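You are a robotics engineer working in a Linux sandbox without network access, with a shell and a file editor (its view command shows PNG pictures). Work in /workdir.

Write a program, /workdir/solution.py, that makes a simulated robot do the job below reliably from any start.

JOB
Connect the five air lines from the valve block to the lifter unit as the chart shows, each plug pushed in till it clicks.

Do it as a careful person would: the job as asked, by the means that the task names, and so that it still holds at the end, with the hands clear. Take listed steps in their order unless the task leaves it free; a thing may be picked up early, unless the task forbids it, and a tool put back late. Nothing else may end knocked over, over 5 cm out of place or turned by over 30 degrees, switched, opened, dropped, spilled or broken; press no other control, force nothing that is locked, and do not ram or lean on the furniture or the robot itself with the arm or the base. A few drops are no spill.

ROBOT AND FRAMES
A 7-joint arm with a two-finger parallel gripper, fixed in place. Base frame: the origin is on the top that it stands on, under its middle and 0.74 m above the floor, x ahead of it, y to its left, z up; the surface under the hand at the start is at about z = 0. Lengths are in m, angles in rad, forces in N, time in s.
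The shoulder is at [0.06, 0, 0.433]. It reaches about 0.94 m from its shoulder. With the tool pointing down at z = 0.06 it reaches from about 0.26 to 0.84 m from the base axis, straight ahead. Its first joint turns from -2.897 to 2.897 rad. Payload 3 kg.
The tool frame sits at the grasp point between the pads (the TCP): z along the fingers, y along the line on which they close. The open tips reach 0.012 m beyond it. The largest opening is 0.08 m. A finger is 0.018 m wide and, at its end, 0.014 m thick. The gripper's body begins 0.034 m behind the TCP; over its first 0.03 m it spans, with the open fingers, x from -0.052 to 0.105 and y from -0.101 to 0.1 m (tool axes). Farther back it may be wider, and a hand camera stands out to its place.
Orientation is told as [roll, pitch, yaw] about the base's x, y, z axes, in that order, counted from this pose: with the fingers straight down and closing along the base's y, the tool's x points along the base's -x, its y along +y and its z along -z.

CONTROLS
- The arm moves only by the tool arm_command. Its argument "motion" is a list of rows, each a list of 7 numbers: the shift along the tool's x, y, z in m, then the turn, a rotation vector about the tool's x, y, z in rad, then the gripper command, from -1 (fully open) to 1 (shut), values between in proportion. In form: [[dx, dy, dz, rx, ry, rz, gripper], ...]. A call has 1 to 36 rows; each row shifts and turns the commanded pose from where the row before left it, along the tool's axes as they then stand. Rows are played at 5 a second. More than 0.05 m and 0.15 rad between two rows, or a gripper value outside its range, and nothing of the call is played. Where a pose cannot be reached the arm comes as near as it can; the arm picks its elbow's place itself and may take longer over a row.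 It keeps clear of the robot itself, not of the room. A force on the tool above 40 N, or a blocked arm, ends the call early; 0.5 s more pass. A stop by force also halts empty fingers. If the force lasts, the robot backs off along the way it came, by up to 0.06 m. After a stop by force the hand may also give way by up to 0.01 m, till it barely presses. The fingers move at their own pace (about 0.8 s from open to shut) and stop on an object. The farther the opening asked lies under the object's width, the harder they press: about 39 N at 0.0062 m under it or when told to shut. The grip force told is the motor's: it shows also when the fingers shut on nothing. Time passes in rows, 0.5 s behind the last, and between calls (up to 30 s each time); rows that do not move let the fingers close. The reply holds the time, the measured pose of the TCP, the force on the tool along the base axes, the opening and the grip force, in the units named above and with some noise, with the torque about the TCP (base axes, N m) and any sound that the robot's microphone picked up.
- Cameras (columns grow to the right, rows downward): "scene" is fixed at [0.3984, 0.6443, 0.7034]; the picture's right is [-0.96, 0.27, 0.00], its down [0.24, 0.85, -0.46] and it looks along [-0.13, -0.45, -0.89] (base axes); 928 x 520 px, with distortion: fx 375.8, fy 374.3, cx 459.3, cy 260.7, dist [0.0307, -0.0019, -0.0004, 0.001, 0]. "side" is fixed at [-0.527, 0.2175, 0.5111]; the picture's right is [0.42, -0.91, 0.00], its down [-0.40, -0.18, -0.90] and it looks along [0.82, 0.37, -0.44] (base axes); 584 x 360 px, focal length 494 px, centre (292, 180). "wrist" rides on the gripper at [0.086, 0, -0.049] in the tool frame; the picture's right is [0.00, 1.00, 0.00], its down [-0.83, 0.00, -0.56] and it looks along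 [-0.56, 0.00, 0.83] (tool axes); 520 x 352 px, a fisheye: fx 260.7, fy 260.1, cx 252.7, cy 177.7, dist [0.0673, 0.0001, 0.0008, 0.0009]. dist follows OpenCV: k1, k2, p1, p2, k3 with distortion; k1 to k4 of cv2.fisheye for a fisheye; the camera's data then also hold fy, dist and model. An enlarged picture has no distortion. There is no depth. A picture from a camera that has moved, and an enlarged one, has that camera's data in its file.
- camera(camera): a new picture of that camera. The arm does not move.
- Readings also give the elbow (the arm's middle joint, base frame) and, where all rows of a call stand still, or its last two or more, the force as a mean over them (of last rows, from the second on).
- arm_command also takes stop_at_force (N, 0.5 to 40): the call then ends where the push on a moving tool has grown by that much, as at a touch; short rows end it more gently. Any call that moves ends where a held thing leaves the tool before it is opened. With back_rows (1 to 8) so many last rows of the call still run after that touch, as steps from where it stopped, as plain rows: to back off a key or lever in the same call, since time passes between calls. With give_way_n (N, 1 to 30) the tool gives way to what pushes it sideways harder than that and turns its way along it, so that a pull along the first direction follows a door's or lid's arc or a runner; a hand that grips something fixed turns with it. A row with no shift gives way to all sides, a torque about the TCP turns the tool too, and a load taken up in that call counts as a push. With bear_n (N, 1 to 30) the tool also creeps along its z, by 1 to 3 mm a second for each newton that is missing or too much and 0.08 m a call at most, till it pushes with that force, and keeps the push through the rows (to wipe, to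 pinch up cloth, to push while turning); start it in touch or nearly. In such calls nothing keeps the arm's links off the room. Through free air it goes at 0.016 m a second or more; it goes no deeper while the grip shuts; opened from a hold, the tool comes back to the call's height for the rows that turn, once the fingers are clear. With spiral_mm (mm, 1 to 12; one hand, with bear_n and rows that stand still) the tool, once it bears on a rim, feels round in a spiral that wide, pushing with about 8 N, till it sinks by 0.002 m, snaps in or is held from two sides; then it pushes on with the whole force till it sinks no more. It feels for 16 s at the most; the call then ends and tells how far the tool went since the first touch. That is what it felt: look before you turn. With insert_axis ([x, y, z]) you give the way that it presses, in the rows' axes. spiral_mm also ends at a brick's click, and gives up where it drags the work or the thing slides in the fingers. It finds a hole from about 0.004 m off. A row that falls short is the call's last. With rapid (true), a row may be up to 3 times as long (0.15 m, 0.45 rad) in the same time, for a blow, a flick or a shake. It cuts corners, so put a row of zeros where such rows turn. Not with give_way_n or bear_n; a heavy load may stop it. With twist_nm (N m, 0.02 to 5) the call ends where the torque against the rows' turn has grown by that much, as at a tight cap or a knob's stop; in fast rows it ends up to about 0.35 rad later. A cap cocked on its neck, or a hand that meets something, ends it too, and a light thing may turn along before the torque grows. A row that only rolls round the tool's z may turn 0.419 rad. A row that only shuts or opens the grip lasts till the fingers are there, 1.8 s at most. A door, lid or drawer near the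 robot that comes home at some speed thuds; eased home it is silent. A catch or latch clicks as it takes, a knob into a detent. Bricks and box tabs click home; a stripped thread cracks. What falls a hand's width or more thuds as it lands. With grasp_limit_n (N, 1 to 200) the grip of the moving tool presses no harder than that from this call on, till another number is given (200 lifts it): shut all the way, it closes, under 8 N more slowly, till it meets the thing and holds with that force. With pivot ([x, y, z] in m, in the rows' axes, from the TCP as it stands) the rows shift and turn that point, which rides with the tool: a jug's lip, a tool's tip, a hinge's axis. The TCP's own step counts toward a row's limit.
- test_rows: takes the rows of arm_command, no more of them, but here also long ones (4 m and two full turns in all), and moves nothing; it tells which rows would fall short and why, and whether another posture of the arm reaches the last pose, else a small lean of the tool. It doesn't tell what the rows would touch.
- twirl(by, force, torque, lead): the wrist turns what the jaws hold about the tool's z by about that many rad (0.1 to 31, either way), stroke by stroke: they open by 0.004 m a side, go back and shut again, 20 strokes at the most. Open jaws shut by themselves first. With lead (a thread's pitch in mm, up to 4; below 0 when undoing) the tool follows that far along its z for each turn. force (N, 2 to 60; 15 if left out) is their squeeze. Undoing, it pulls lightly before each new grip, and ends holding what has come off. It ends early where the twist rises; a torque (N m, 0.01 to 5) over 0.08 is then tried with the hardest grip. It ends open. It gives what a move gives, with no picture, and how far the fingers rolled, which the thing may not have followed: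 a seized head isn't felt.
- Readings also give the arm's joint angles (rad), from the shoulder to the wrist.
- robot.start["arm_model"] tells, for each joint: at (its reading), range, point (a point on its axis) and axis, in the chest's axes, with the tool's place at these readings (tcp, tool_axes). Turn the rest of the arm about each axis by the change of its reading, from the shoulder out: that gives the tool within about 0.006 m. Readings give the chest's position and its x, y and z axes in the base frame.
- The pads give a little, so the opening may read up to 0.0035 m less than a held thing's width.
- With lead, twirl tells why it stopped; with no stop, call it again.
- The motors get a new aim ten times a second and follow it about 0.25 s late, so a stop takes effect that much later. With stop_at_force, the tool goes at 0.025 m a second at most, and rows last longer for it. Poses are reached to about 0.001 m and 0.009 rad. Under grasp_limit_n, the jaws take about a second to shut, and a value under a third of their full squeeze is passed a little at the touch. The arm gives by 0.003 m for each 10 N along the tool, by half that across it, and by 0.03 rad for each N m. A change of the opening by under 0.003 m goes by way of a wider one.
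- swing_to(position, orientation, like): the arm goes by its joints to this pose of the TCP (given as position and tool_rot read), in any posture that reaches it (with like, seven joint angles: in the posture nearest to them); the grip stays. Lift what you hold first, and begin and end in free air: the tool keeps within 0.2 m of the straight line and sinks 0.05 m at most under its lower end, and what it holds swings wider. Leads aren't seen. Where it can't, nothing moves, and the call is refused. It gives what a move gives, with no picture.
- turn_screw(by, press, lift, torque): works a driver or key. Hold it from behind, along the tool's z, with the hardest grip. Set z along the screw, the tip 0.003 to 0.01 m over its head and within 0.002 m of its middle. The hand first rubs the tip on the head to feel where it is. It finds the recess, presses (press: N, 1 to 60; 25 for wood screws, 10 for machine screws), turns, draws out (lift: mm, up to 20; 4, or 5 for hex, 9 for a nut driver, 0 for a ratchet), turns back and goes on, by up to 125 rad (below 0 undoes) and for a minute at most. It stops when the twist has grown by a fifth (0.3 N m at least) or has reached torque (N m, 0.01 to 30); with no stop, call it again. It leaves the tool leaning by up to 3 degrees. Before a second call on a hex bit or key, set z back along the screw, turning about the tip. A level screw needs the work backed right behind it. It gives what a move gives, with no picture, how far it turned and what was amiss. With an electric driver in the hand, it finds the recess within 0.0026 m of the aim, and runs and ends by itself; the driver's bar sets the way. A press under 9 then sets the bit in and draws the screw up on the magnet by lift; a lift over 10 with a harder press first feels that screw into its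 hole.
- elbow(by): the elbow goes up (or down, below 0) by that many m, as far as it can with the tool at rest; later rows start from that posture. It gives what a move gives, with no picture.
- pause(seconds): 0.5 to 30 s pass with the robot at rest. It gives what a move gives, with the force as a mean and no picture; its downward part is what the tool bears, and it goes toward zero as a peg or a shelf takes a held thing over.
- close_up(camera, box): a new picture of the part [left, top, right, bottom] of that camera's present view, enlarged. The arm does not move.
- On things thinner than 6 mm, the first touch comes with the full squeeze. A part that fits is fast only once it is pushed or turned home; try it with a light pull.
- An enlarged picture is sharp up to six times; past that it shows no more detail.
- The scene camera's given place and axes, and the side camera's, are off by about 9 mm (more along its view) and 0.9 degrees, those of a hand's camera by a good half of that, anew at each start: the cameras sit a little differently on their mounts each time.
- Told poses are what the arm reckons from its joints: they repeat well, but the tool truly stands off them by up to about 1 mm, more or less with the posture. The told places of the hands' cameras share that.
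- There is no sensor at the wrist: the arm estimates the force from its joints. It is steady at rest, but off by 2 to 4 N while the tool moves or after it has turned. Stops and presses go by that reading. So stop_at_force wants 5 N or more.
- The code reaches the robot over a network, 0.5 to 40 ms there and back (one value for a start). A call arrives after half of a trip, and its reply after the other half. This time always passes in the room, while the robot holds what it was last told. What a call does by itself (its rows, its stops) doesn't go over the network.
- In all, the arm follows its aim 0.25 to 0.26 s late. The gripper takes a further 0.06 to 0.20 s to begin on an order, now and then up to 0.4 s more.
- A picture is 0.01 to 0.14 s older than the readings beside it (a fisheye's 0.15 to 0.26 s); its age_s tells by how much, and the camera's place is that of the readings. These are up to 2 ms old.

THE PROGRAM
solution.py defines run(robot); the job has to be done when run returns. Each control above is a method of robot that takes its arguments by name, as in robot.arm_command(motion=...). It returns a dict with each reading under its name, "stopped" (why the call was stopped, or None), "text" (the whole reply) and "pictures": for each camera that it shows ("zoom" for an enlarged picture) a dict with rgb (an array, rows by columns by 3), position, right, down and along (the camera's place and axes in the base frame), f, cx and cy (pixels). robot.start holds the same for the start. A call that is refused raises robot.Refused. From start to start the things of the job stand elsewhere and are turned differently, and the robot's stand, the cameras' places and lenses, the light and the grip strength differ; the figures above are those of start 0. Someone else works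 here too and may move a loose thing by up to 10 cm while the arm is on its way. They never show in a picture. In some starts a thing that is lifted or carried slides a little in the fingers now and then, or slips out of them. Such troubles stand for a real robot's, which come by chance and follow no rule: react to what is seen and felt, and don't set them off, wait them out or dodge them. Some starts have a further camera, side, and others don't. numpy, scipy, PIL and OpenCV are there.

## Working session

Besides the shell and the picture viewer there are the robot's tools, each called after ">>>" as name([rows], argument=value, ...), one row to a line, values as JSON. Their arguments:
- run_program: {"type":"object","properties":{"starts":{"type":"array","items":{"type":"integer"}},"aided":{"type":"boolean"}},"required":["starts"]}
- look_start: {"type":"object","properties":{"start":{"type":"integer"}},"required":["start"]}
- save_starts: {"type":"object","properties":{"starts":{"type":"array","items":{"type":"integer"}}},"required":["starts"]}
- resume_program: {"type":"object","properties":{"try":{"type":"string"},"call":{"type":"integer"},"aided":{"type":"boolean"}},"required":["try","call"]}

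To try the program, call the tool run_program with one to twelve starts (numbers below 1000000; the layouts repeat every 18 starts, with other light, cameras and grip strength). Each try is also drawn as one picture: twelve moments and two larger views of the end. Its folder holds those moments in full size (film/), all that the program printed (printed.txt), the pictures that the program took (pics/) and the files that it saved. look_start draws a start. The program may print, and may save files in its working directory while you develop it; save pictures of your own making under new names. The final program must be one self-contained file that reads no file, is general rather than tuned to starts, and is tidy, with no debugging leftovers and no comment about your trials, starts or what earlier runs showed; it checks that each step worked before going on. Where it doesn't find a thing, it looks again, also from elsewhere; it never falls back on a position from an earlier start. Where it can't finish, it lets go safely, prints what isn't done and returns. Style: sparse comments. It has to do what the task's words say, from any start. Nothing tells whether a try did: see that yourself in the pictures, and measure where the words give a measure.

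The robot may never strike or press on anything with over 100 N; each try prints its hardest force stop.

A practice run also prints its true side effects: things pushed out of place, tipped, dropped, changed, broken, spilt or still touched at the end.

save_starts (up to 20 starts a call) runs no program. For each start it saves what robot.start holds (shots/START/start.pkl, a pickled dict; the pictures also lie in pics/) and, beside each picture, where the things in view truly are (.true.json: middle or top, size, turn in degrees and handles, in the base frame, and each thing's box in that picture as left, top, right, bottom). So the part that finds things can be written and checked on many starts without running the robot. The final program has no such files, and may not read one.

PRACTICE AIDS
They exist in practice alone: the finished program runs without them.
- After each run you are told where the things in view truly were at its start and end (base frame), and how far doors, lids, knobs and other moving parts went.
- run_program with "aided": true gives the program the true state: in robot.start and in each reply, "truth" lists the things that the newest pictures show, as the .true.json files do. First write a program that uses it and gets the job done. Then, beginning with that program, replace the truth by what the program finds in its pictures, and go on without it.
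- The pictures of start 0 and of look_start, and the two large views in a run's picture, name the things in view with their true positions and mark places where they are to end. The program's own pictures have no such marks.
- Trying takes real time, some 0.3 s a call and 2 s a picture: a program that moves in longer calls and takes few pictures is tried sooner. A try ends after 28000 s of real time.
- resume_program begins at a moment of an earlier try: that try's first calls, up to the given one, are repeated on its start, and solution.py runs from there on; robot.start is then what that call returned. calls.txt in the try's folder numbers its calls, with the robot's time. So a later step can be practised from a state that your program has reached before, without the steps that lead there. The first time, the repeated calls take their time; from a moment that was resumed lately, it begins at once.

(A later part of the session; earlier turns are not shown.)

```bash
cd /workdir && grep "] grip" runs/022_start1810/log.txt | cut -c1-220; python dev/s.py 022 1810 | cut -c1-3000
```

```text
[42 46s] grip [ 2.  -3.9 -0.3] -0.4711 0.5436  port [0.6 0.  0.4] roll 0.1222
[61 76s] grip [ 4.6 -3.7 -2.2] -3.013 0.6184  port [ 0.1 -0.   0.1] roll 0
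[95 132s] grip [-0.  -3.5 -0.7] 0.1367 0.6575  port [-0.2 -0.   0.1] roll 0
[129 181s] grip [ 1.4 -3.7  0.7] 3.043 0.5918  port [-0.  -0.   0.3] roll 0
[150 218s] grip [ 4.  -3.5 -0.2] 2.396 0.5478  port [ 0.6  0.  -0.1] roll 0
[169 247s] grip [ 4.3 -3.6 -3.9] -3.53 0.5223  port [-0.   0.   0.4] roll 0
[190 283s] grip [ 2.8 -3.8 -4.1] -9.544 0.469  port [0.1 0.  0.5] roll 0
[209 322s] grip [ 2.1 -3.4 -1.7] 0.9043 0.5253  port [-0.2 -0.   0.4] roll 0
[229 361s] grip [ 3.7 -3.5 -1.3] 0.2643 0.4917  port [ 0.2 -0.   0.1] roll 0
[250 412s] grip [ 1.7 -3.5 -0.8] -0.2843 0.5254  port [ 0.1 -0.   0.3] roll 0
[269 450s] grip [ 6.5 -3.4 -1.7] -0.5627 0.448  port [0.1 0.  0.3] roll 0
[291 502s] grip [ 4.5 -3.4 -3.8] -10.02 0.5226  port [0.  0.  0.4] roll 0
[310 540s] grip [ 5.3 -3.8 -2.3] -1.857 0.5532  port [ 0.3 -0.   0.1] roll 0
[329 569s] grip [ 4.3 -3.8 -1.2] -0.288 0.551  port [0.7 0.  0.1] roll 0
[359 613s] grip [ 5.5 -3.6 -0.7] 0.2157 0.5331  port [0.2 0.  0.2] roll 0
[376 638s] grip [ 3.4 -3.5 -4.7] 0.6756 0.5375  port [0.1 0.  0.1] roll 0
[393 663s] grip [ 3.7 -3.6 -0.2] 0.8722 0.5415  port [0.2 0.  0. ] roll 0
[410 688s] grip [ 5.1 -3.5 -3.2] 1.032 0.5149  port [-0.  0.  0.] roll 0
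[577 933s] grip [-1.  -3.5  4.7] 10.52 0.4542  port [-0.1 -0.   0.2] roll 0
[602 987s] grip [-0.2 -3.5  9.9] 15.73 0.395  port [ 0.1 -0.   0.1] roll 0
[621 1023s] grip [ 0.9 -3.2 -0.3] 0.7654 0.4995  port [-0.1 -0.   0.2] roll 0
[640 1060s] grip [-1.7 -3.5  6.1] 10.69 0.4485  port [0.2 0.  0.3] roll 0
[659 1098s] grip [ 4.6 -3.6 -1.2] -1.584 0.4739  port [ 1.2  0.  -0.1] roll 0
[681 1132s] grip [ 1.  -3.3  0.6] 8.831 0.434  port [0.4 0.  0.1] roll 0
[704 1183s] grip [-0.2 -3.6  5.8] 11.12 0.5073  port [0.6 0.  0.4] roll 0
[723 1215s] grip [ 3.3 -3.5 -0.9] 0.1991 0.539  port [0.2 0.  0. ] roll 0
== 1810 <kyrgb> 21:blaE ok 52:bla4 ok <gyrb> 71:greC B(line) ~gre <yrgb> 84:yelD ok 105:yel3 B(plug) ~gre 120:yel3 ok 139:redB ok 160:red1 ok 179:greC **190:green it sits badly in the fingers** 198:greC **209:green it sits badly in the fingers** 217:greC **229:green it sits badly in the fingers** 237:greC **250:green it sits badly in the fingers** 258:greC **269:green it sits badly in the fingers** <bg> 277:bluA **291:blue it sits badly in the fingers** 299:bluA ok 320:blu2 **329:blue it sits badly in the fingers** 337:blu2 B(reached) ~blu 350:blu2 **359:blue it sits badly in the fingers** 367:blu2 **376:blue it sits badly in the fingers** 384:blu2 **393:blue it sits badly in the fingers** 401:blu2 **410:blue it sits badly in the fingers** 418:blu2 [426:heard: thud |  13: the held thing left the tool] **426:blue it slipped out of the fingers** 431:blu2 B(reached) B(reached) ~blu [437: 1: F passed its limit at 40 N ] [442:heard: pop, thud, thud |  8: F passed its limit at 54 N ] 445:blu2 B(reac ...  neither its plug nor its tube can b** END 1356s real s 1791
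```

```bash
cd /workdir && cat src/00_head.py src/10_view.py src/20_ports.py
```

```text
"""Connect the five air lines from the valve block to the lifter unit as the chart shows.

The hand camera finds the ports, their labels, the chart and the plugs. Each line is lifted clear of the others by one
plug, which goes into the right-hand block; its other plug then goes into the left-hand one.
"""
from collections import Counter, namedtuple
from contextlib import contextmanager, suppress
from functools import cache, partial
from itertools import combinations, islice, permutations, product

import cv2
import numpy as np
from scipy.optimize import least_squares, linear_sum_assignment
from scipy.spatial.transform import Rotation

UP = np.array([0.0, 0.0, 1.0])
COLOURS = ("red", "blue", "yellow", "black", "green")
NUMBERS, LETTERS = "12345", "ABCDE"

# A plug, measured from the rear face of its coloured body.
PLUG_RADIUS, BODY_LENGTH, COLLAR_END, PLUG_LENGTH = 0.0075, 0.024, 0.030, 0.042
STEM_LENGTH = PLUG_LENGTH - COLLAR_END
TUBE_RADIUS, TUBE_LENGTH, TRACE_STEP = 0.002, 0.395, 0.005
NECK = 0.082  # so much tube is stiff enough to carry the plug

# The blocks and their ports.
PORT_PITCH, PORT_HEIGHT = 0.04, 0.042
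HOLE_RADIUS, RING_RADIUS, BRASS_RADIUS = 0.004, 0.007, 0.009
BLOCK_HALF, BLOCK_TOP, VALVE_SETBACK, VALVE_TOP = 0.1, 0.068, 0.026, 0.12

# The robot; its stand and its hand are boxes, given by two corners.
SHOULDER = np.array([0.06, 0.0, 0.433])
STAND = np.array([[-0.2, -0.14, 0.06], [0.16, 0.23, 0.1]])
MAST_BEARING = np.radians(125)
TOOL_ZERO = np.diag([-1.0, 1.0, -1.0])
HAND = np.array([[[-0.009, -0.027, -0.034], [0.009, 0.027, 0.012]],
                 [[-0.024, -0.103, -0.1], [0.024, 0.103, -0.034]],
                 [[-0.052, -0.02, -0.085], [0.0, 0.02, -0.05]],
                 [[0.024, -0.02, -0.075], [0.105, 0.02, -0.034]]])
CAMERA, CAMERA_AXIS = np.array([0.086, 0.0, -0.049]), np.array([-0.56, 0.0, 0.83])
FINGER = 0.014
LEAST_TURN = np.radians(-30)

# The handling.
TILT, OPENING, GRASP_FROM_REAR = np.radians(12), 0.029, 0.009
ARC_MARGIN = 0.03  # between a loose plug and a connected line
PUSHES = (20, 25, 28)  # N
ON_TABLE, LOW, HIGH, HOISTED = 0.014, 0.085, 0.14, 0.48  # heights of the TCP


class Failed(Exception):
    """A step did not work."""


class Stuck(Exception):
    """The job cannot go on."""


class Blocked(Failed):
    """A plug cannot be taken where it lies."""


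# ---------------------------------------------------------------- geometry

def unit(v):
    v = np.asarray(v, float)
    return v / np.linalg.norm(v, axis=-1, keepdims=True)


def level(angle):
    return np.array([np.cos(angle), np.sin(angle), 0.0])


def bearing(v):
    return float(np.arctan2(v[1], v[0]))


def wrap(angle):
    return (angle + np.pi) % (2 * np.pi) - np.pi


def at_height(p, z):
    return np.array([p[0], p[1], z])


def gap(a, b):
    return float(np.hypot(a[0] - b[0], a[1] - b[1]))


def flat(points):
    """Places on the table as complex numbers."""
    return np.asarray(points) @ (1, 1j, 0)


def spatial(places):
    return np.stack([np.real(places), np.imag(places), np.full(np.shape(places), PLUG_RADIUS)], -1)


def way_of(offsets):
    return np.exp(1j * np.angle(offsets))


def excess(x):
    return np.maximum(x, 0)


def ramp(x, low, high):
    return np.clip((x - low) / (high - low), 0, 1)


def lattice(origin, across, xs, down, ys):
    return origin + np.multiply.outer(ys, down)[:, None] + np.multiply.outer(xs, across)[None]


def disc(radius):
    return cv2.getStructuringElement(cv2.MORPH_ELLIPSE, (2 * int(round(radius)) + 1,) * 2)


def lookup(image, xy):
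    """Bilinear values of an image at an array of (column, row) places."""
    xy = np.asarray(xy, np.float32)
    grid = np.ascontiguousarray(xy.reshape(-1, xy.shape[-2], 2))
    out = cv2.remap(image, grid, None, cv2.INTER_LINEAR, borderMode=cv2.BORDER_REPLICATE)
    return out.reshape(xy.shape[:-1] + image.shape[2:])


class Frame:
    """Axes on the table for someone facing ports: u to the right, v out of the ports, z up."""

    def __init__(self, origin, heading):
        self.origin, self.heading = at_height(origin, 0.0), float(heading)
        self.out, self.right = level(heading), level(heading + np.pi / 2)
        self.axes = np.column_stack([self.right, self.out, UP])

    def point(self, u, v, z=0.0):
        return self.origin + self.axes @ (u, v, z)

    def local(self, p):
        return (np.asarray(p) - self.origin) @ self.axes

    def port(self, index):
        return self.point((index - 2) * PORT_PITCH, 0.0, PORT_HEIGHT)


class Pose(namedtuple("Pose", "at heading tilt roll", defaults=(0.0, 0.0))):
    """The camera side faces `heading`; `tilt` points the fingers away from it, `roll` to its left."""

    @property
    def axes(self):
        turn = Rotation.from_euler("ZXY", [self.heading, self.roll, self.tilt]).as_matrix()
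        return turn @ np.diag([1.0, -1.0, -1.0])

    def shifted(self, by):
        return self._replace(at=self.at + by)

    def lifted(self, z):
        return self._replace(at=at_height(self.at, z))


# ---------------------------------------------------------------- pictures

class View:
    """A picture with its lens; `mount` corrects the told place and axes of the camera."""

    def __init__(self, picture, mount=np.zeros(6), tool=None):
        self.picture, self.tool = picture, tool
        self.rgb = np.asarray(picture["rgb"], np.float32)
        self.focal = np.array([picture["f"], picture.get("fy", picture["f"])])
        self.centre = np.array([picture["cx"], picture["cy"]]) - 0.5
        told = np.column_stack([picture[k] for k in ("right", "down", "along")])
        self.told = np.array(picture["position"], float), Rotation.from_matrix(told).as_matrix()
        self.remount(mount)

    def remount(self, mount):
        at, axes = self.told
        self.at = at + axes @ mount[:3]
        self.axes = axes @ Rotation.from_rotvec(mount[3:]).as_matrix()

    def project(self, points):
        q = (np.asarray(points) - self.at) @ self.axes
        xy = q[..., :2] / np.maximum(q[..., 2:], 1e-4)
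        r2 = (xy ** 2).sum(-1, keepdims=True) + 1e-12
        model, k = self.picture.get("model"), self.picture.get("dist")
        if model == "fisheye":
            t = np.arctan(np.sqrt(r2))
            xy = xy * t * np.polyval([*k[::-1], 1], t * t) / np.sqrt(r2)
        elif k is not None:
            r2 = np.minimum(r2, 6)
            skew = np.array([k[3], k[2]])
            xy = xy * (np.polyval([k[4], k[1], k[0], 1], r2) + 2 * (xy @ skew)[..., None]) + r2 * skew
        return xy * self.focal + self.centre

    def ray(self, pixel):
        xy = (np.asarray(pixel, float) - self.centre) / self.focal
        if self.picture.get("model") == "fisheye":
            dist = np.asarray(self.picture["dist"], float)
            xy = cv2.fisheye.undistortPoints(xy[None, None], np.eye(3), dist)[0, 0]
        return unit(self.axes @ (*xy, 1.0))

    def sample(self, points):
        return lookup(self.rgb, self.project(points))

    def inside(self, pixels):
        return np.all((pixels >= 1) & (pixels <= np.array(self.rgb.shape[1::-1]) - 2), axis=-1)

    def past_fingers(self, points):
        """Whether the line of sight to each point stays on the camera's side of the finger tips."""
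        if self.tool is None:
            return np.ones(np.shape(points)[:-1], bool)
        at, axes = self.tool
        edge = at + axes @ (0.013, 0.0, 0.016) - self.at
        return (points - self.at) @ np.cross(axes[:, 1], edge) > 0


def hues(rgb):
    """How surely each pixel is red, blue, yellow or green, from 0 to 1."""
    r, g, b = np.moveaxis(rgb / (rgb.sum(-1, keepdims=True) + 20), -1, 0)
    return {"red": ramp(r - np.maximum(g, b), 0.14, 0.26),
            "blue": ramp(b - np.maximum(r, g), 0.05, 0.15),
            "yellow": ramp(np.minimum(r, g) - b, 0.15, 0.23),
            "green": ramp(np.minimum(g - r, 2 * (g - b)), 0.05, 0.14)}


def behind_box(eye, points, low, high):
    """Whether a box hides each point from the eye (all in the box's axes)."""
    with np.errstate(divide="ignore", invalid="ignore"):
        a, b = (low - eye) / (points - eye), (high - eye) / (points - eye)
    near, far = np.minimum(a, b).max(-1), np.maximum(a, b).min(-1)
    return (near <= far) & (near <= 1) & (far >= 0)


class Plug(namedtuple("Plug", "colour at heading score tube", defaults=(None,))):
    """A loose plug: its body's middle, the way that its stem points, and points along its tube."""

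    def point(self, from_rear):
        return self.at + (from_rear - BODY_LENGTH / 2) * level(self.heading)


class TableMap:
    """Views from one place, laid flat at the height of the plugs' axes."""

    def __init__(self, views, middle, half, cell, blocks=(), height=PLUG_RADIUS):
        self.eye, self.cell = views[0].at, cell
        self.corner = at_height(middle, height) - (half, half, 0)
        steps = np.arange(0, 2 * half, cell)
        self.points = points = lattice(self.corner, level(0), steps, level(np.pi / 2), steps)
        self.rgb, self.seen = np.zeros(points.shape, np.float32), np.zeros(points.shape[:2], bool)
        for view in views:
            pixels = view.project(points)
            shown = view.inside(pixels) & view.past_fingers(points)
            self.rgb[shown] = lookup(view.rgb, pixels)[shown]
            self.seen |= shown
        rest = points[self.seen]
        hidden = behind_box(self.eye, rest, *STAND)
        for block in blocks:
            low, high = (-BLOCK_HALF - 0.006, -0.5, 0), (BLOCK_HALF + 0.006, 0.005, BLOCK_TOP + 0.005)
            hidden |= behind_box(block.local(self.eye), block.local(rest), np.array(low), np.array(high))
        self.seen[self.seen] = ~hidden
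        self.masks = hues(self.rgb)
        coloured = np.max(list(self.masks.values()), axis=0)
        value = self.rgb.max(-1)
        self.shade = value / self.table_brightness(value, self.seen & (coloured < 0.3))
        self.masks["black"] = ramp(self.shade, 0.6, 0.42) * (1 - coloured)
        self.masks = {c: (m * self.seen).astype(np.float32) for c, m in self.masks.items()}
        self.lines = np.max(list(self.masks.values()), axis=0)
        warmth = (self.rgb[..., 0] - self.rgb[..., 2]) / (self.rgb.sum(-1) + 20)
        bare = self.seen & (self.lines < 0.1)
        usual = np.median(warmth[bare]) if bare.any() else 0.0
        self.metal = (ramp(abs(warmth - usual), 0.025, 0.06) * (1 - self.lines) * self.seen).astype(np.float32)

    def table_brightness(self, value, bare):
        size = value.shape[::-1]
        fill = np.percentile(value[bare], 70) if bare.any() else 128
        small = cv2.resize(np.where(bare, value, fill).astype(np.uint8), None, fx=self.cell / 0.004,
                           fy=self.cell / 0.004, interpolation=cv2.INTER_AREA)
        return np.maximum(cv2.resize(cv2.medianBlur(small, 17), size).astype(np.float32), 0.4 * fill + 1)

    def read(self, layer, points):
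        return lookup(layer, (np.asarray(points)[..., :2] - self.corner[:2]) / self.cell)

    def plug_scores(self, colour, places, headings):
        """How well a plug's outline fits at each place (rows) and heading (columns)."""
        own = self.masks[colour]
        doubt = np.maximum(self.lines - own, ~self.seen)
        turns = np.exp(1j * np.asarray(headings))[None, :, None]
        middles = flat(places)[:, None, None]
        slant = (middles.mean() - flat(self.eye)) / (self.eye[2] - self.corner[2]) / turns
        widen = np.hypot(1, slant.imag)
        sideways, bulge = (1j + slant.imag * slant) / widen, slant.real / widen

        def mean(layer, along, across):
            a, c = (x.ravel() / 1000 for x in np.meshgrid(along, across))
            ahead = ramp(a, -BODY_LENGTH / 2, BODY_LENGTH / 2)
            rise = np.sqrt(np.maximum(PLUG_RADIUS ** 2 - c ** 2, 0)) * (a < 0.018)
            z = middles + turns * (a + c * sideways + rise * (bulge * ahead - abs(bulge) * (1 - ahead)))
            return self.read(layer.astype(np.float32), spatial(z)).mean(-1)

        body = mean(own + 0.55 * doubt, [-11, -9, -5, 0, 5, 9, 11], [-6.5, -4, 0, 4, 6.5])
        flanks = mean(own + 0.2 * doubt, [-11, -6, 0, 6, 11], [-12, -9.5, 9.5, 12])
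        shoulders = mean(own, [-17, -14.5], [-6, 6])
        front = mean(own, [14, 16], [-5, 0, 5])
        tube = mean(own + 0.4 * doubt, [-16, -20, -24, -28], [0])
        stem = mean(self.metal - own, [16, 19, 23, 27], [-1.5, 1.5])
        widths = [mean(own, along, [-8, -4, 0, 4, 8]) for along in ([-6, 6], [-34, -22], [22, 34])]
        no_neck = ramp(np.maximum(widths[1], widths[2]) / (widths[0] + 1e-3), 0.5, 0.9)
        return body - 0.7 * flanks - 0.25 * (shoulders + front) + 0.2 * (tube + stem) - 0.4 * no_neck - 0.3

    def plugs(self, colour, least=0.5):
        kernel = disc(0.007 / self.cell).astype(np.float32)
        fill = cv2.filter2D(self.masks[colour], -1, kernel / kernel.sum())
        fill = cv2.GaussianBlur(fill, (0, 0), 0.003 / self.cell)
        fill -= 0.5 * cv2.blur(self.masks[colour], (int(0.05 / self.cell),) * 2)
        peaks = np.argwhere((fill > 0.3) & (fill == cv2.dilate(fill, disc(0.008 / self.cell))))
        found = []
        for row, column in sorted(peaks, key=lambda p: -fill[tuple(p)])[:12]:
            at, heading = self.corner + np.array([column, row, 0]) * self.cell, 0.0
            for step, turn, turns in ((0.002, 10, 18), (0.0006, 2, 6)):
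                offsets = np.arange(-3, 4) * step
                places = lattice(at, level(0), offsets, level(np.pi / 2), offsets).reshape(-1, 3)
                headings = heading + np.radians(np.arange(-turns, turns + 1) * turn)
                scores = self.plug_scores(colour, places, headings)
                weights = np.exp((scores - scores.max()) / (0.01 if turn < 10 else 1e-5))
                at = weights.sum(1) @ places / weights.sum()
                heading = float(np.angle(weights.sum(0) @ np.exp(1j * headings)))
            found.append(Plug(colour, at, heading, float(scores.max())))
        return distinct(p for p in found if p.score >= least)

    def trace(self, plug):
        """Points along the tube that leaves a plug, TRACE_STEP apart, as far as it can be followed."""
        own = self.masks[plug.colour]
        gain = cv2.GaussianBlur(np.maximum(own, 0.45 * self.lines), (0, 0), 0.0012 / self.cell) - 0.3
        bends = np.radians(np.linspace(-24, 24, 9))
        paths = np.array([[flat(plug.point(0))]])
        ways, scores, best, top = np.array([plug.heading + np.pi]), np.zeros(1), paths[0], 0.0
        for _ in range(round(TUBE_LENGTH / TRACE_STEP)):
            ways = np.add.outer(ways, bends)
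            tips = paths[:, -1:] + TRACE_STEP * np.exp(1j * ways)
            scores = (scores[:, None] + self.read(gain, spatial(tips)) - 3 * bends ** 2).ravel()
            tips, ways, order = tips.ravel(), ways.ravel(), np.argsort(-scores)
            states = np.round(np.column_stack([tips.real / 0.0015, tips.imag / 0.0015, ways / 0.15]))[order]
            keep = order[np.sort(np.unique(states, axis=0, return_index=True)[1])[:60]]
            paths, ways, scores = np.column_stack([paths[keep // len(bends)], tips[keep]]), ways[keep], scores[keep]
            if scores[0] > top:
                best, top = paths[0], scores[0]
        return spatial(best)

    def cover(self, plug, colour):
        """How much of a plug's tube (m) a line of that colour hides."""
        fine = np.linspace(plug.tube, np.roll(plug.tube, 1, axis=0), 4, endpoint=False)[:, 1:].reshape(-1, 3)
        if not len(fine):
            return 0.0
        hidden = self.read(self.masks[colour], fine) * (1 - self.read(self.masks[plug.colour], fine))
        return float(hidden.sum()) * TRACE_STEP / 4

    def others(self, colour):
        return np.max([self.masks[c] for c in COLOURS if c != colour], axis=0) * (1 - self.masks[colour])

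    def with_stems(self, layer, plugs):
        layer = layer.astype(np.float32)
        for plug, (end, width) in product(plugs, ((COLLAR_END - 0.006, 0.014), (PLUG_LENGTH - 0.002, 0.008))):
            a, b = (np.round((plug.point(s) - self.corner)[:2] / self.cell).astype(int).tolist() for s in (0.008, end))
            cv2.line(layer, a, b, 3.0, round(width / self.cell))
        return layer

    def room(self, layer):
        """For each place, how far (m) the nearest thing in a layer is."""
        solid = cv2.GaussianBlur(layer, (0, 0), 0.001 / self.cell) > 0.5
        return np.minimum(cv2.distanceTransform((~solid).astype(np.uint8), cv2.DIST_L2, 3) * self.cell, 1)

    def area(self, layer, at, heading, along, across):
        """The area (mm²) that a layer fills within these bounds along and across a heading."""
        xs, ys = (np.arange(low, high, 0.001) + 0.0005 for low, high in (along, across))
        return float(self.read(layer, lattice(at, level(heading), xs, level(heading + np.pi / 2), ys)).sum())

    def crosses_stem(self, plug):
        """Whether a tube lies across a plug's stem."""
        strips = ((-0.012, -0.008), (-0.002, 0.002), (0.008, 0.012))
        return all(self.area(self.lines, plug.point(0), plug.heading, (0.028, PLUG_LENGTH), s) > 2.5 for s in strips)


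def distinct(plugs, apart=0.013):
    kept = []
    for plug in sorted(plugs, key=lambda p: -p.score):
        if all(gap(plug.at, other.at) > apart for other in kept):
            kept.append(plug)
    return kept


# ---------------------------------------------------------------- ports

def blueness(rgb):
    return (rgb[..., 2] - rgb[..., 0]) / (rgb.sum(-1) + 60)


def blue_spots(view):
    """Places at port height that are bluer than everything around them."""
    steps = np.arange(-0.55, 0.55, 0.0015)
    points = lattice(at_height(view.at, PORT_HEIGHT), level(0), steps, level(np.pi / 2), steps)
    pixels = view.project(points)
    blue = cv2.GaussianBlur(blueness(lookup(view.rgb, pixels)), (0, 0), 3.4)
    ring = cv2.circle(np.zeros((27, 27), np.uint8), (13, 13), 13, 1)
    lead = (blue - cv2.dilate(blue, ring)) * view.inside(pixels) * (blue == cv2.dilate(blue, disc(8)))
    best = np.argsort(-lead.ravel())[:20]
    return list(points.reshape(-1, 3)[best[lead.ravel()[best] > 0.012]])


def rows_of_ports(views):
    """Frames of the rows of five evenly spaced ports that the views show."""
    places, rows = [place for view in views for place in blue_spots(view)], []
    for a, b in combinations(places, 2):
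        if abs(gap(a, b) / (4 * PORT_PITCH) - 1) > 0.12 or any(gap((a + b) / 2, r.origin) < 0.15 for r in rows):
            continue
        if sum(any(gap(a + (b - a) * k / 4, p) < 0.008 for p in places) for k in (1, 2, 3)) >= 2:
            out = np.cross(b - a, UP)
            row = Frame((a + b) / 2, bearing(out * np.sign(out @ (views[0].at - a))))
            if all(any(sight_port(view, row, i) for view in views) for i in range(5)):
                rows.append(row)
    return rows


def sight_port(view, block, index, reach=0.008):
    """Where a port shows on its block's supposed face, and how large; None where it is not seen."""
    cell = 0.0002
    steps = np.arange(-round((BRASS_RADIUS + reach) / cell), round((BRASS_RADIUS + reach) / cell) + 1) * cell
    middle = block.port(index)
    if not view.inside(view.project(middle + np.outer([-1, 1], block.right + UP) * HOLE_RADIUS)).all():
        return None
    rgb = view.sample(lattice(middle, block.right, steps, UP, steps))
    blue = cv2.GaussianBlur(rgb[..., 2] - rgb[..., 0], (0, 0), 1.0)
    inner = steps[abs(steps) <= BRASS_RADIUS]
    radius = np.hypot(*np.meshgrid(inner, inner))
    pattern = np.select([radius < HOLE_RADIUS, radius < RING_RADIUS, radius < BRASS_RADIUS], [0, 1, -1], -0.25)
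    match = cv2.matchTemplate(blue, pattern.astype(np.float32), cv2.TM_CCOEFF_NORMED)
    _, best, _, corner = cv2.minMaxLoc(match)
    if best < 0.62:
        return None
    centre = np.array(corner) + (len(inner) - 1) / 2
    angles = np.linspace(0, 2 * np.pi, 72, endpoint=False)
    spokes = np.column_stack([np.cos(angles), np.sin(angles)])
    radii = np.arange(-8, 8.1, 0.5) + RING_RADIUS / cell
    fall = np.maximum(-np.diff(lookup(blue, centre + spokes[:, None] * radii[:, None]), axis=1), 0) ** 3 + 1e-9
    edge = fall @ (radii[1:] - 0.25) / fall.sum(1)
    fit = least_squares(lambda x: spokes @ x[:2] + x[2] - edge, [0, 0, radii.mean()], loss="cauchy", f_scale=0.5)
    u, z = (centre + fit.x[:2]) * cell + steps[0]
    return middle + u * block.right + z * UP, fit.x[2] * cell / RING_RADIUS


def adjust(views, blocks, mount, reach):
    """Fit the blocks' frames and the hand camera's mount to all ports that the views show."""
    sightings = []
    for view in views:
        view.remount(mount)
        for b, block in enumerate(blocks):
            for index in range(5):
                seen = sight_port(view, block, index, reach)
                if seen:
                    sightings.append((*view.told, unit(seen[0] - view.at) @ view.axes, 5 * b + index))
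    if len({s[3] for s in sightings}) < 5 * len(blocks) or len(sightings) < 3.5 * len(views):
        raise Failed("not all ports are in sight")
    eyes, axes, rays, which = (np.array(column) for column in zip(*sightings))

    def frames(x):
        return [Frame(row, row[2]) for row in x[6:].reshape(-1, 3)]

    def misses(x):
        ports = np.array([block.port(i) for block in frames(x) for i in range(5)])[which]
        offsets = np.einsum("nij,ni->nj", axes, ports - eyes) - x[:3]
        errors = np.cross(offsets, Rotation.from_rotvec(x[3:6]).apply(rays))
        return np.r_[errors.ravel() / 0.0007, x[:3] / 0.006, x[3:6] / 0.012]

    start = np.r_[mount, np.ravel([[*b.origin[:2], b.heading] for b in blocks])]
    fit = least_squares(misses, start, loss="soft_l1", x_scale=0.001)
    log("adjust", len(sightings), "rms mm", np.sqrt(np.mean(fit.fun[:-6] ** 2) * 3) * 0.7, "mount", fit.x[:6] * 1000, fit.x[6:])
    if np.percentile(abs(fit.fun[:-6]), 90) * 0.0007 > reach / 5:
        raise Failed("the views of the ports do not agree")
    return frames(fit.x), fit.x[:6]


def rough_blocks(views):
    """Both blocks, left one first, and a first guess at the hand camera's mount."""
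    for depth in (0, 0.014, -0.014, 0.028, -0.028):
        mount = np.array([0, 0, depth, 0, 0, 0])
        for view in views:
            view.remount(mount)
        rows = rows_of_ports(views)
        if len(rows) == 2:
            return adjust(views, sorted(rows, key=lambda row: row.origin @ rows[0].right), mount, 0.012)
    raise Failed("the two rows of ports are not in sight")
```

```bash
cd /workdir && cat src/30_grip.py src/40_plan.py
```

```text
# ---------------------------------------------------------------- the plug in the fingers

class Grip(namedtuple("Grip", "rear tilt fit", defaults=(0.0,))):
    """A held plug: the middle of its rear face in tool axes, and the hand's tilt that makes it level."""

    @property
    def axes(self):
        """Along the plug, across it and up, as rows in tool axes."""
        c, s = np.cos(self.tilt), np.sin(self.tilt)
        return np.array([[-c, 0, s], [0, 1, 0], [-s, 0, -c]])

    def pose(self, rear, heading, roll=0.0):
        """The pose that holds the plug level, with its rear face at that place and turned to `heading`."""
        pose = Pose(rear, heading, self.tilt, roll)
        return pose.shifted(-pose.axes @ self.rear)


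USUAL_GRIP = Grip((-GRASP_FROM_REAR, 0, PLUG_RADIUS - ON_TABLE) @ Grip(None, TILT).axes, TILT)

# The body's circular edges: weight, distance from the rear face, radius, arc from the top, whether it is outline.
RIMS = ((0.1, 0.0, TUBE_RADIUS, (-100, 100), False), (0.15, 0.0, 0.0056, (-100, 100), False),
        (0.2, 0.0019, 0.00725, (-70, 70), False), (0.3, 0.0019, 0.00725, (95, 265), True),
        (0.25, 0.0232, 0.00715, (-60, 60), True))
TINTS = {"red": (1, -1, 0), "blue": (-1, 0, 1), "yellow": (0.5, 0.5, -1),
         "black": (-0.3, -0.4, -0.3), "green": (-1, 1, 0)}


def measure_grip(view, colour):
    """Fit the rims at both ends of the held plug's body to a close view of the fingers."""
    at, axes = view.tool
    root = np.sqrt(view.rgb)
    tint = root @ np.float32(TINTS[colour])
    low, high = np.percentile(tint, (15, 40)) if colour == "black" else np.percentile(tint, 99) * np.r_[0.1, 0.3]
    layers = np.dstack([root.mean(-1), tint, ramp(tint, low, high)]).astype(np.float32)
    sight = unit(USUAL_GRIP.rear - CAMERA)
    ways = np.array([sight, [0, 1, 0], np.cross(sight, [0, 1, 0])]) / 1000

    def fits(guesses, width):
        image = cv2.GaussianBlur(layers, (0, 0), 5 * width * view.focal[0])
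        rears = (USUAL_GRIP.rear + guesses[..., :3] @ ways)[..., None, :]
        tilts = (TILT + np.radians(guesses[..., 3]))[..., None, None]
        along = np.cos(tilts) * [-1, 0, 0] + np.sin(tilts) * [0, 0, 1]
        up, total = np.cross(along, [0, 1, 0]), 0
        for weight, ahead, radius, arc, outline in RIMS:
            angles = np.radians(np.linspace(*arc, 28))[:, None]
            spokes = np.sin(angles) * [0, 1, 0] + np.cos(angles) * up
            rims = (rears + ahead * along + spokes * r for r in (radius - width, radius + width))
            inner, outer = (lookup(image, view.project(at + rim @ axes.T)) for rim in rims)
            step = inner - outer
            step = step[..., 1] * inner[..., 2] if outline else 3 * abs(step[..., 0]) * inner[..., 2] * outer[..., 2]
            total = total + weight * np.mean(step / (abs(step) + 1), axis=-1)
        return total - 0.012 * np.log1p((guesses[..., [0, 2, 3]] / (3, 3, 4)) ** 2).sum(-1)

    # A guess: mm along the line of sight, sideways and across it, and degrees of pitch.
    spans = (np.linspace(-s, s, n) for s, n in ((12, 9), (3, 7), (9, 23), (24, 13)))
    grid = np.stack(np.meshgrid(*spans), -1).reshape(-1, 4)
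    grid = grid[np.argsort(-fits(grid, 0.0006))]
    seeds = np.concatenate([grid[np.unique(grid[:, k], return_index=True)[1]] for k in (0, 3)])
    noise = np.random.default_rng(0)
    for size in np.geomspace(1, 0.15, 9):
        guesses = seeds[:, None] + size * noise.normal(0, (1.5, 0.3, 0.5, 2.5), (len(seeds), 70, 4))
        guesses[:, 0] = seeds
        scores = fits(guesses, 0.00018 + 0.0002 * size)
        seeds = guesses[range(len(seeds)), scores.argmax(1)]
    best = seeds[scores.max(1).argmax()]
    return Grip(USUAL_GRIP.rear + best[:3] @ ways, TILT + np.radians(best[3]), float(scores.max()))


# ---------------------------------------------------------------- planning

def wrist_turn(pose):
    return pose.heading - bearing(pose.at - SHOULDER)


def unwound(pose):
    """The same pose, its heading counted so that the wrist gets there without passing its stop."""
    return pose._replace(heading=pose.heading - 2 * np.pi * np.floor((wrist_turn(pose) - LEAST_TURN) / (2 * np.pi)))


def spare_reach(pose):
    along = pose.axes[:, 2]
    flange = pose.at - 0.207 * along - SHOULDER
    return 0.719 - np.linalg.norm(flange - 0.088 * unit(flange - along * (flange @ along)))


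def within_reach(pose):
    while spare_reach(pose) < 0.012:
        pose = pose.shifted(-0.005 * level(bearing(pose.at - SHOULDER)))
    return pose


def kept_out(pose, distance):
    return pose.shifted(excess(distance - gap(pose.at, SHOULDER)) * level(bearing(pose.at - SHOULDER)))


def turned_within(pose, least, most):
    turn = wrist_turn(pose)
    return pose._replace(heading=pose.heading + np.clip(turn, *np.radians([least, most])) - turn)


def eased(pose, least_turn):
    """The pose, turned and shifted till neither the wrist nor the shoulder is cramped in it."""
    return within_reach(turned_within(kept_out(pose, min(0.56, 0.1 + 1.55 * pose.at[2])), least_turn, 360))


def strain(pose):
    """What it costs the arm to take a pose: 0 if easy, over 10 if hardly possible."""
    turn = wrist_turn(pose)
    elbow_bearing = bearing(pose.at - SHOULDER) + excess(1.2 - turn)
    limits = ((1.0 - turn) / 0.25, (turn - 6.8) / 0.15, (elbow_bearing + 0.2 - MAST_BEARING) / 0.07,
              (0.012 - spare_reach(pose)) / 0.004, (0.3 - gap(pose.at, SHOULDER)) / 0.012)
    return np.sum(excess(np.array(limits)) ** 2)


def on_table(pose, opening):
    """The pose lowered until the finger tips graze the table."""
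    return pose.lifted(0.0127 * np.cos(pose.tilt) + 0.009 * abs(np.sin(pose.tilt))
                       + (FINGER + opening / 2) * abs(np.sin(pose.roll)))


def between(left, right):
    return Frame((left.origin + right.origin) / 2, bearing(left.out + right.out))


class Port(namedtuple("Port", "name colour block index side")):
    def point(self, out=0.0):
        return self.block.port(self.index) + out * self.block.out

    @property
    def heading(self):
        """The hand's heading in front of the port."""
        return unwound(Pose(self.point(), self.block.heading)).heading

    def standoff(self, roll):
        """Where a held plug waits: a little below the port, so that the camera sees both."""
        return USUAL_GRIP.pose(self.point(PLUG_LENGTH + 0.018) - 0.007 * UP, self.heading, roll)

    def heading_behind(self, plug_heading):
        """The hand's heading behind a line's last plug, counted so that turning to the port does not loop the tube."""
        usual = self.heading + np.radians(-45 if self.side else 120)
        return usual + wrap(plug_heading + np.pi - usual)


class Bench:
    """The blocks, where each line belongs on them, and which plugs are in."""

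    HAND_POINTS = np.concatenate([np.stack(np.meshgrid(*np.linspace(*box, 9).T), -1).reshape(-1, 3) for box in HAND])

    def __init__(self, blocks, names, chart):
        self.blocks, self.frame = blocks, between(*blocks)
        colours = {name: colour for colour, ends in chart.items() for name in ends}
        self.ports = [Port(name, colours[name], blocks[side], index, side)
                      for side in (0, 1) for index, name in enumerate(names[side])]
        self.seated = set()
        self.edge = None

    def open_ports(self, colour):
        return [port for port in self.ports if port.colour == colour and port not in self.seated]

    def is_begun(self, colour):
        return len(self.open_ports(colour)) == 1

    def connected(self):
        return [colour for colour in COLOURS if not self.open_ports(colour)]

    def clearance(self, pose):
        """How far the hand stays from the blocks and the seated plugs."""
        points, boxes = self.HAND_POINTS @ pose.axes.T + pose.at, []
        for block in self.blocks:
            local = block.local(points)
            boxes += [(local, (-BLOCK_HALF, -1, -1), (BLOCK_HALF, v, z))
                      for v, z in ((0, BLOCK_TOP), (-VALVE_SETBACK, VALVE_TOP))]
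            boxes += [(local - block.local(port.point()), (-0.009, 0, -1), (0.009, 0.036, 0.009))
                      for port in self.seated if port.block is block]
        return min(np.maximum(np.subtract(low, p), p - high).max(-1).min() for p, low, high in boxes)

    def depth(self, colours, points):
        """How far points lie within the arcs that these lines form once connected; negative outside."""
        u, v, _ = np.moveaxis(self.frame.local(points), -1, 0)
        deepest = np.full(np.shape(u), -1.0)
        for colour in colours:
            a, b = (self.frame.local(port.point())[0] for port in self.ports if port.colour == colour)
            half, x = (b - a) / 2, (2 * u - a - b) / (b - a)
            bulge = max(2 * TUBE_LENGTH / np.pi - half, 0.02)
            deepest = np.maximum(deepest, (COLLAR_END + bulge * (1 - x ** 2) - v) / np.hypot(1, 2 * bulge * x / half))
        return deepest

    def stretch(self, colour, places, length):
        """By how much so much tube is too short to reach from its seated plug to these places."""
        roots = [flat(port.point(COLLAR_END + 0.02)) for port in self.seated if port.colour == colour]
        return sum(excess(abs(places - root) + 0.035 - length) for root in roots)

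    def find_edge(self, table):
        """How far the table reaches in front of the blocks."""
        frame, vs = self.frame, np.arange(0.2, 0.42, 0.002)
        points = lattice(frame.origin, frame.right, np.linspace(-0.4, 0.3, 200), frame.out, vs)
        tints = np.log(table.read(table.rgb, points) + 10)
        tints -= 0.7 * tints.mean(-1, keepdims=True)
        seen = table.read(table.seen.astype(np.float32), points) > 0.99
        change = np.median(np.linalg.norm(tints[4:] - tints[:-4], axis=-1) * (seen[4:] & seen[:-4]), axis=1)
        log("edge", vs[change.argmax() + 2], change.max(), np.median(change))
        self.edge = vs[change.argmax() + 2] if change.max() > 0.04 else vs[-1]


def plug_grasps(bench, plug, port):
    """Ways to take a plug from behind for its port: cost, pose and opening."""
    headings = [port.heading_behind(plug.heading)]
    if not bench.is_begun(plug.colour):
        headings = unwound(Pose(plug.at, plug.heading + np.pi)).heading + np.array([0, 2 * np.pi])
    for heading, skew, roll, play in product(headings, (0, 10, -10, 20, -20), (0, 4, -4, 8, -8), (0.007, 0.005, 0.003)):
        opening = 2 * (PLUG_RADIUS + play) + 0.0004 * abs(skew)
        pose = on_table(Pose(plug.point(GRASP_FROM_REAR), heading + np.radians(skew), TILT, np.radians(roll)), opening)
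        cost = (skew / 10) ** 2 + (roll / 3) ** 2 + 300 * (0.007 - play) + strain(pose)
        if cost < 9 and bench.clearance(pose) > 0.003:
            yield cost, pose, opening


def way_up(grasp, mate):
    """Poses that lift a whole line off the table by one plug, straight up from its other one."""
    above = eased(grasp._replace(at=at_height(mate.point(-0.06), 0.3)), 110)
    return [grasp.lifted(0.05), above, eased(above.lifted(HOISTED), 110)]


def way_down(spot, port, roll):
    """Poses that set a hanging line's lower plug on the spot and pay the tube out toward the port."""
    goal = port.standoff(roll)
    top = eased(Pose(at_height(spot, HOISTED), port.heading, TILT), 110)
    top, last = top.shifted(-0.04 * level(top.heading)), goal.shifted(0.04 * port.block.out)
    stages = ((0, HOISTED, 110), (0, 0.41, 110), (0.3, 0.35, 110), (0.6, 0.27, 100), (0.85, 0.18, 85))
    way = [eased(Pose(at_height(top.at + part * (last.at - top.at), z), port.heading, TILT), turn)
           for part, z, turn in stages]
    return way + [last.lifted(LOW + 0.01), goal.lifted(LOW), goal]


def way_across(grasp, port, roll):
    """Poses that take a line's last plug to its port, with the tube clear of the table."""
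    goal = port.standoff(roll)
    middle = (grasp.at + goal.at) / 2 + (-0.04 if port.side else 0.04) * port.block.right
    way = [Pose(at_height(middle, 0.17), (grasp.heading + goal.heading) / 2, TILT),
           goal.shifted(0.03 * port.block.out).lifted(HIGH), goal.lifted(LOW)]
    return [grasp.lifted(0.05), *map(within_reach, way), goal]


def curl(plug):
    """How far the tube turns to the left on its way from the plug."""
    return np.sum(wrap(np.diff(np.angle(np.diff(flat(plug.tube))))))


def towed(chain, rigid, pivot, shifts, turns):
    """Stages of a chain (one row per move) while its rigid part is moved and the rest trails."""
    links, nodes = abs(np.diff(chain)), np.tile(chain, (len(shifts), 1))
    stages = [nodes.copy()]
    for part in np.linspace(0, 1, 11)[1:]:
        nodes[:, rigid] = pivot + part * shifts[:, None] + np.outer(np.exp(1j * part * turns), chain[rigid] - pivot)
        trailing = [(i, i + 1) for i in range(rigid[0])][::-1] + [(i + 1, i) for i in range(rigid[-1], len(links))]
        for i, leader in trailing:
            nodes[:, i] = nodes[:, leader] + links[min(i, leader)] * way_of(nodes[:, i] - nodes[:, leader])
        stages.append(nodes.copy())
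    return np.array(stages)


Move = namedtuple("Move", "cost colour pose goal lifted")


class Layout:
    """The loose lines as one look shows them, in which order to connect them and how to shift them."""

    def __init__(self, bench, table, least):
        self.bench, self.table = bench, table
        self.loose = {}
        for colour in COLOURS:
            wanted = len(bench.open_ports(colour))
            plugs = [plug for plug in table.plugs(colour, least) if self.is_loose(plug)] if wanted else []
            self.loose[colour] = [plug._replace(tube=table.trace(plug)) for plug in plugs[:wanted]]
        self.plugs = sum(self.loose.values(), [])
        self.todo = [colour for colour in COLOURS if self.loose[colour]]
        self.room = {colour: table.room(table.with_stems(table.others(colour), self.foreign(colour)))
                     for colour in COLOURS}
        self.order = ()

    def foreign(self, colour):
        return [plug for plug in self.plugs if plug.colour != colour]

    def is_loose(self, plug):
        sight = unit(plug.at - self.table.eye)
        return all(np.linalg.norm(np.cross(port.point(0.018) - self.table.eye, sight)) > 0.013
                   for port in self.bench.seated) and self.bench.frame.local(plug.at)[1] < self.bench.edge + 0.04

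    def line(self, colour):
        return flat([p for plug in self.loose[colour] for p in (plug.point(0.015), plug.point(0.035), *plug.tube)])

    def landing(self, colour, earlier):
        """The best spot for a line's other plug once the earlier lines are connected, and its cost."""
        bench, frame = self.bench, self.bench.frame
        spots = lattice(frame.origin, frame.right, np.arange(-0.26, 0.15, 0.01), frame.out, np.arange(0.13, 0.28, 0.01))
        spots = spots.reshape(-1, 3)
        lying = np.concatenate([[np.inf], *(self.line(c) for c in self.todo if c != colour and c not in earlier)])
        room = np.minimum(abs(flat(spots)[:, None] - lying).min(1), -bench.depth([*bench.connected(), *earlier], spots))
        span = abs(flat(spots - bench.open_ports(colour)[-1].point()))
        too_far = excess(frame.local(spots)[:, 1] + 0.095 - bench.edge) + excess(abs(flat(spots - SHOULDER)) - 0.72)
        misfit = 0.3 * ((span - 0.34) / 0.04) ** 2 + 100 * excess(span - 0.37)
        costs = 2 * ramp(room, 0.06, 0.01) + misfit + 50 * too_far
        return spots[costs.argmin()], costs.min()

    def choose_order(self, setbacks):
        """Put the lines in the order in which the fewest of them lie in another's way."""
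        bench, loose = self.bench, self.loose
        depths, clashes = {}, {}
        for first, later in permutations(self.todo, 2):
            depths[first, later] = bench.depth([first], [plug.at for plug in loose[later]]) + ARC_MARGIN
            under = ramp(self.table.cover(loose[first][0], later), 0.001, 0.004)
            touching = ramp(abs(self.line(later) - flat(self.ends(first)[0].at)).min(), 0.04, 0.025)
            clashes[first, later] = (2 * under + 1.5 * touching + 50 * (bench.is_begun(later) > bench.is_begun(first))
                                     + 100 * (setbacks[first] // 5 > setbacks[later] // 5))

        @cache
        def step_cost(colour, earlier):
            deepest = np.max([depths[first, colour] for first in earlier] or [0], axis=0)
            return (sum(clashes[first, colour] for first in earlier) + 0.6 * self.landing(colour, earlier)[1]
                    + 0.4 * np.sum(deepest > 0) + 12 * excess(deepest.max()))

        self.order = min(permutations(self.todo),
                         key=lambda order: sum(step_cost(c, frozenset(order[:k])) for k, c in enumerate(order)))

    def ends(self, colour):
        """A line's loose plugs, first the one whose tube bends the way that it has to from the right block."""
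        return sorted(self.loose[colour], key=curl)

    def is_pinned(self, plug):
        """Whether a plug lies within a connected line's arc, with its tube running out under it."""
        near = plug._replace(tube=plug.tube[:30])
        return any(self.bench.depth([colour], plug.at) > -0.06 and self.table.cover(near, colour) > 0.002
                   for colour in self.bench.connected())

    def is_looped(self, colour):
        """Whether a line's two ends cross or touch."""
        necks = [flat([plug.at, *plug.tube[:12]]) for plug in self.loose[colour]]
        return len(necks) == 2 and abs(necks[0][:, None] - necks[1]).min() < 0.018

    def space(self, colour, places):
        return self.table.read(self.room[colour], spatial(places))

    def place_costs(self, colour, rear, way):
        """How unsafe, and how awkward to take, a plug is with its rear at these places."""
        bench, middle = self.bench, spatial(rear + BODY_LENGTH / 2 * way)
        earlier = self.order[:self.order.index(colour)] if colour in self.order else ()
        v, offset = bench.frame.local(middle)[..., 1], rear - flat(SHOULDER)
        by_stand = np.linalg.norm(excess(np.maximum(STAND[0] - middle, middle - STAND[1]))[..., :2], axis=-1)
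        hand_room = 0.09 + 0.06 * abs((way / flat(bench.frame.right)).real)
        unsafe = (120 * excess(bench.depth([*bench.connected(), *earlier], middle) + ARC_MARGIN + 0.012)
                  + 300 * excess(v + 0.08 - bench.edge) + 100 * excess(hand_room - v)
                  + 100 * excess(abs(offset) - 0.74) + 100 * excess(0.13 - by_stand))
        stem = ramp(self.space(colour, rear + 0.036 * way), 0.012, 0.004)
        awkward = 6 * crowding(self.space(colour, finger_places(rear, way))) + stem + 100 * excess(0.32 - abs(offset))
        turn = bench.open_ports(colour)[0].heading_behind(np.angle(way)) - np.angle(offset)
        return unsafe, awkward + 6 * excess(1.1 - turn) * bench.is_begun(colour)

    def mess(self, ends, nodes, focus, lifted):
        """The costs, to the rest and to the focus plug, of a line lying along the nodes (one row per case)."""
        colour, bench = ends[0].colour, self.bench
        costs = [40 * excess(bench.frame.local(spatial(nodes))[..., 1] - bench.edge - 0.03).mean(-1), 0]
        spots = [(nodes[:, rear], way_of(nodes[:, tip] - nodes[:, rear])) for tip, rear in ((0, 1), (-1, -2))]
        bodies = [rear[:, None] + np.outer(way, [0.005 + 0.006j, 0.005 - 0.006j, 0.022 + 0.006j, 0.022 - 0.006j])
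                  for rear, way in spots]
        line = np.hstack([bodies[0], nodes, bodies[1]])
        for plug, (rear, way), rest in zip(ends, spots, (line[:, 12:], line[:, :-12])):
            unsafe, awkward = self.place_costs(colour, rear, way)
            to_rest = abs(finger_places(rear, way)[..., None] - rest[:, None]).min(-1)
            own = crowding(to_rest / 2 if self.is_looped(colour) else to_rest)
            own = own if lifted else np.maximum(own, own[0])  # a dragged loop does not open
            costs[plug is focus] += unsafe + (awkward + 12 * own) * (1 if plug is focus else 0.3)
        for plug in self.foreign(colour):
            places = finger_places(flat(plug.point(0)), np.exp(1j * plug.heading))
            crowded = crowding(abs(places[:, None] - line[:, None]).min(-1))
            costs[plug is focus] += 6 * crowded * (1 if plug is focus else 0.3)
        return costs

    def shifts_at(self, ends, k, focus):
        """The best moves that hold a line k steps along the tube from its first plug: cost, shift, turn, lifted."""
        plug, length = ends[0], k * TRACE_STEP
        far_end = [mate.point(s) for mate in ends[1:] for s in (0, PLUG_LENGTH)]
        chain = flat([plug.point(PLUG_LENGTH), *plug.tube[::2], *far_end])
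        held, lifted = 1 + k // 2, length < NECK and not self.is_pinned(plug)
        angles, turns = (range(0, 360, 24), (0, -35, 35, -70, 70, 105)) if lifted else (range(-60, 61, 12), (0,))
        angles, turns, distances = (x.ravel() for x in np.meshgrid(angles, turns, np.arange(0, 0.161, 0.02)))
        shifts, turns = distances * way_of(chain[held] - chain[1]) * np.exp(1j * np.radians(angles)), np.radians(turns)
        rigid = np.arange(0 if length < NECK else held - 2, held + 3)
        stages = towed(chain, rigid, chain[held], shifts, turns)
        sweep = abs((np.diff(stages, axis=0) / way_of(np.gradient(stages[1:], axis=-1))).imag)
        sweep[..., [1, -2]] = 6 * abs(np.diff(stages[..., [1, -2]], axis=0))
        sweep *= ramp(self.space(plug.colour, stages[1:]), 0.01, 0.003)
        rest, own = (costs - costs[0] for costs in self.mess(ends, stages[-1], focus, lifted))
        to_edge = excess(self.bench.edge - 0.1 - max(self.bench.frame.local(end.at)[1] for end in ends))
        mess = own + np.maximum(rest, 0.12 * rest) + 12 * sweep[..., lifted * (held + 8):].sum((0, 2))
        effort = 6 * distances + 0.4 * abs(turns) + 20 * (distances + abs(turns) == 0)
        effort += (0.5 if len(ends) == 1 else 3) if lifted else abs(angles) / 100
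        danger = (500 * excess((shifts / flat(self.bench.frame.out)).real - to_edge)
                  + 2000 * self.bench.stretch(plug.colour, stages[-1, :, rigid[-1]], TUBE_LENGTH - length - 0.02))
        cost = mess + effort + danger
        return [(cost[i], shifts[i], turns[i], lifted) for i in np.argsort(cost)[:8]]

    def moves(self, focus, missed):
        """Ways to shift a line by its tube so that the focus plug can be taken, best first."""
        bench, moves = self.bench, []
        for plug in self.plugs:
            ends = [plug] + [mate for mate in self.loose[plug.colour] if mate is not plug]
            if min(abs(flat(end.tube - focus.at)).min() for end in ends) > 0.075:
                continue
            tube = flat(plug.tube)
            for k in (k for k in (4, 6, 8, 12, 16, 22, 28, 34, 38, 42) if k < len(tube) - 8):
                own = np.r_[tube[k + 12:], [flat(p.point(s)) for p in ends[1:] for s in (0.005, 0.02, 0.035)], np.inf]
                way = way_of(tube[k + 2] - tube[k - 2])
                places = tube[k] + way * np.array([-0.012j, 0.012j])
                space = min(self.space(plug.colour, places).min(), abs(places[:, None] - own).min() - 0.004)
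                within_arcs = excess(bench.depth(bench.connected(), plug.tube[k]) + 0.02)
                risk = (10 * ramp(space, 0.016, 0.006) + 4 * sum(gap(plug.tube[k], p) < 0.015 for p in missed)
                        + 300 * excess(bench.frame.local(plug.tube[k])[1] - bench.edge)
                        + (210 if self.is_pinned(plug) else 30) * within_arcs)
                for cost, shift, turn, lifted in self.shifts_at(ends, k, focus):
                    effort, pose, goal = min(self.tube_grasps(plug.tube[k], way, shift, turn), key=lambda g: g[0])
                    if effort < 8:
                        moves.append(Move(cost + risk + effort, plug.colour, pose, goal, lifted))
        return sorted(moves, key=lambda move: move.cost)

    def tube_grasps(self, at, way, shift, turn):
        for flip, tilt in product((0, np.pi, 2 * np.pi), np.radians([0, 10, -10])):
            pose = on_table(Pose(at, unwound(Pose(at, np.angle(way))).heading + flip - np.pi, tilt), 0)
            goal = pose._replace(at=pose.at + (shift.real, shift.imag, 0), heading=pose.heading + turn)
            effort = strain(pose) + strain(goal) + 3 * abs(tilt) + 0.15 * wrist_turn(pose)
            yield effort, pose, goal


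def finger_places(rear, way):
    return np.expand_dims(rear, -1) + np.multiply.outer(way, GRASP_FROM_REAR + np.array([-0.019j, 0, 0.019j]))


def crowding(spaces):
    return ramp(spaces, 0.03, 0.008).max(-1)
```

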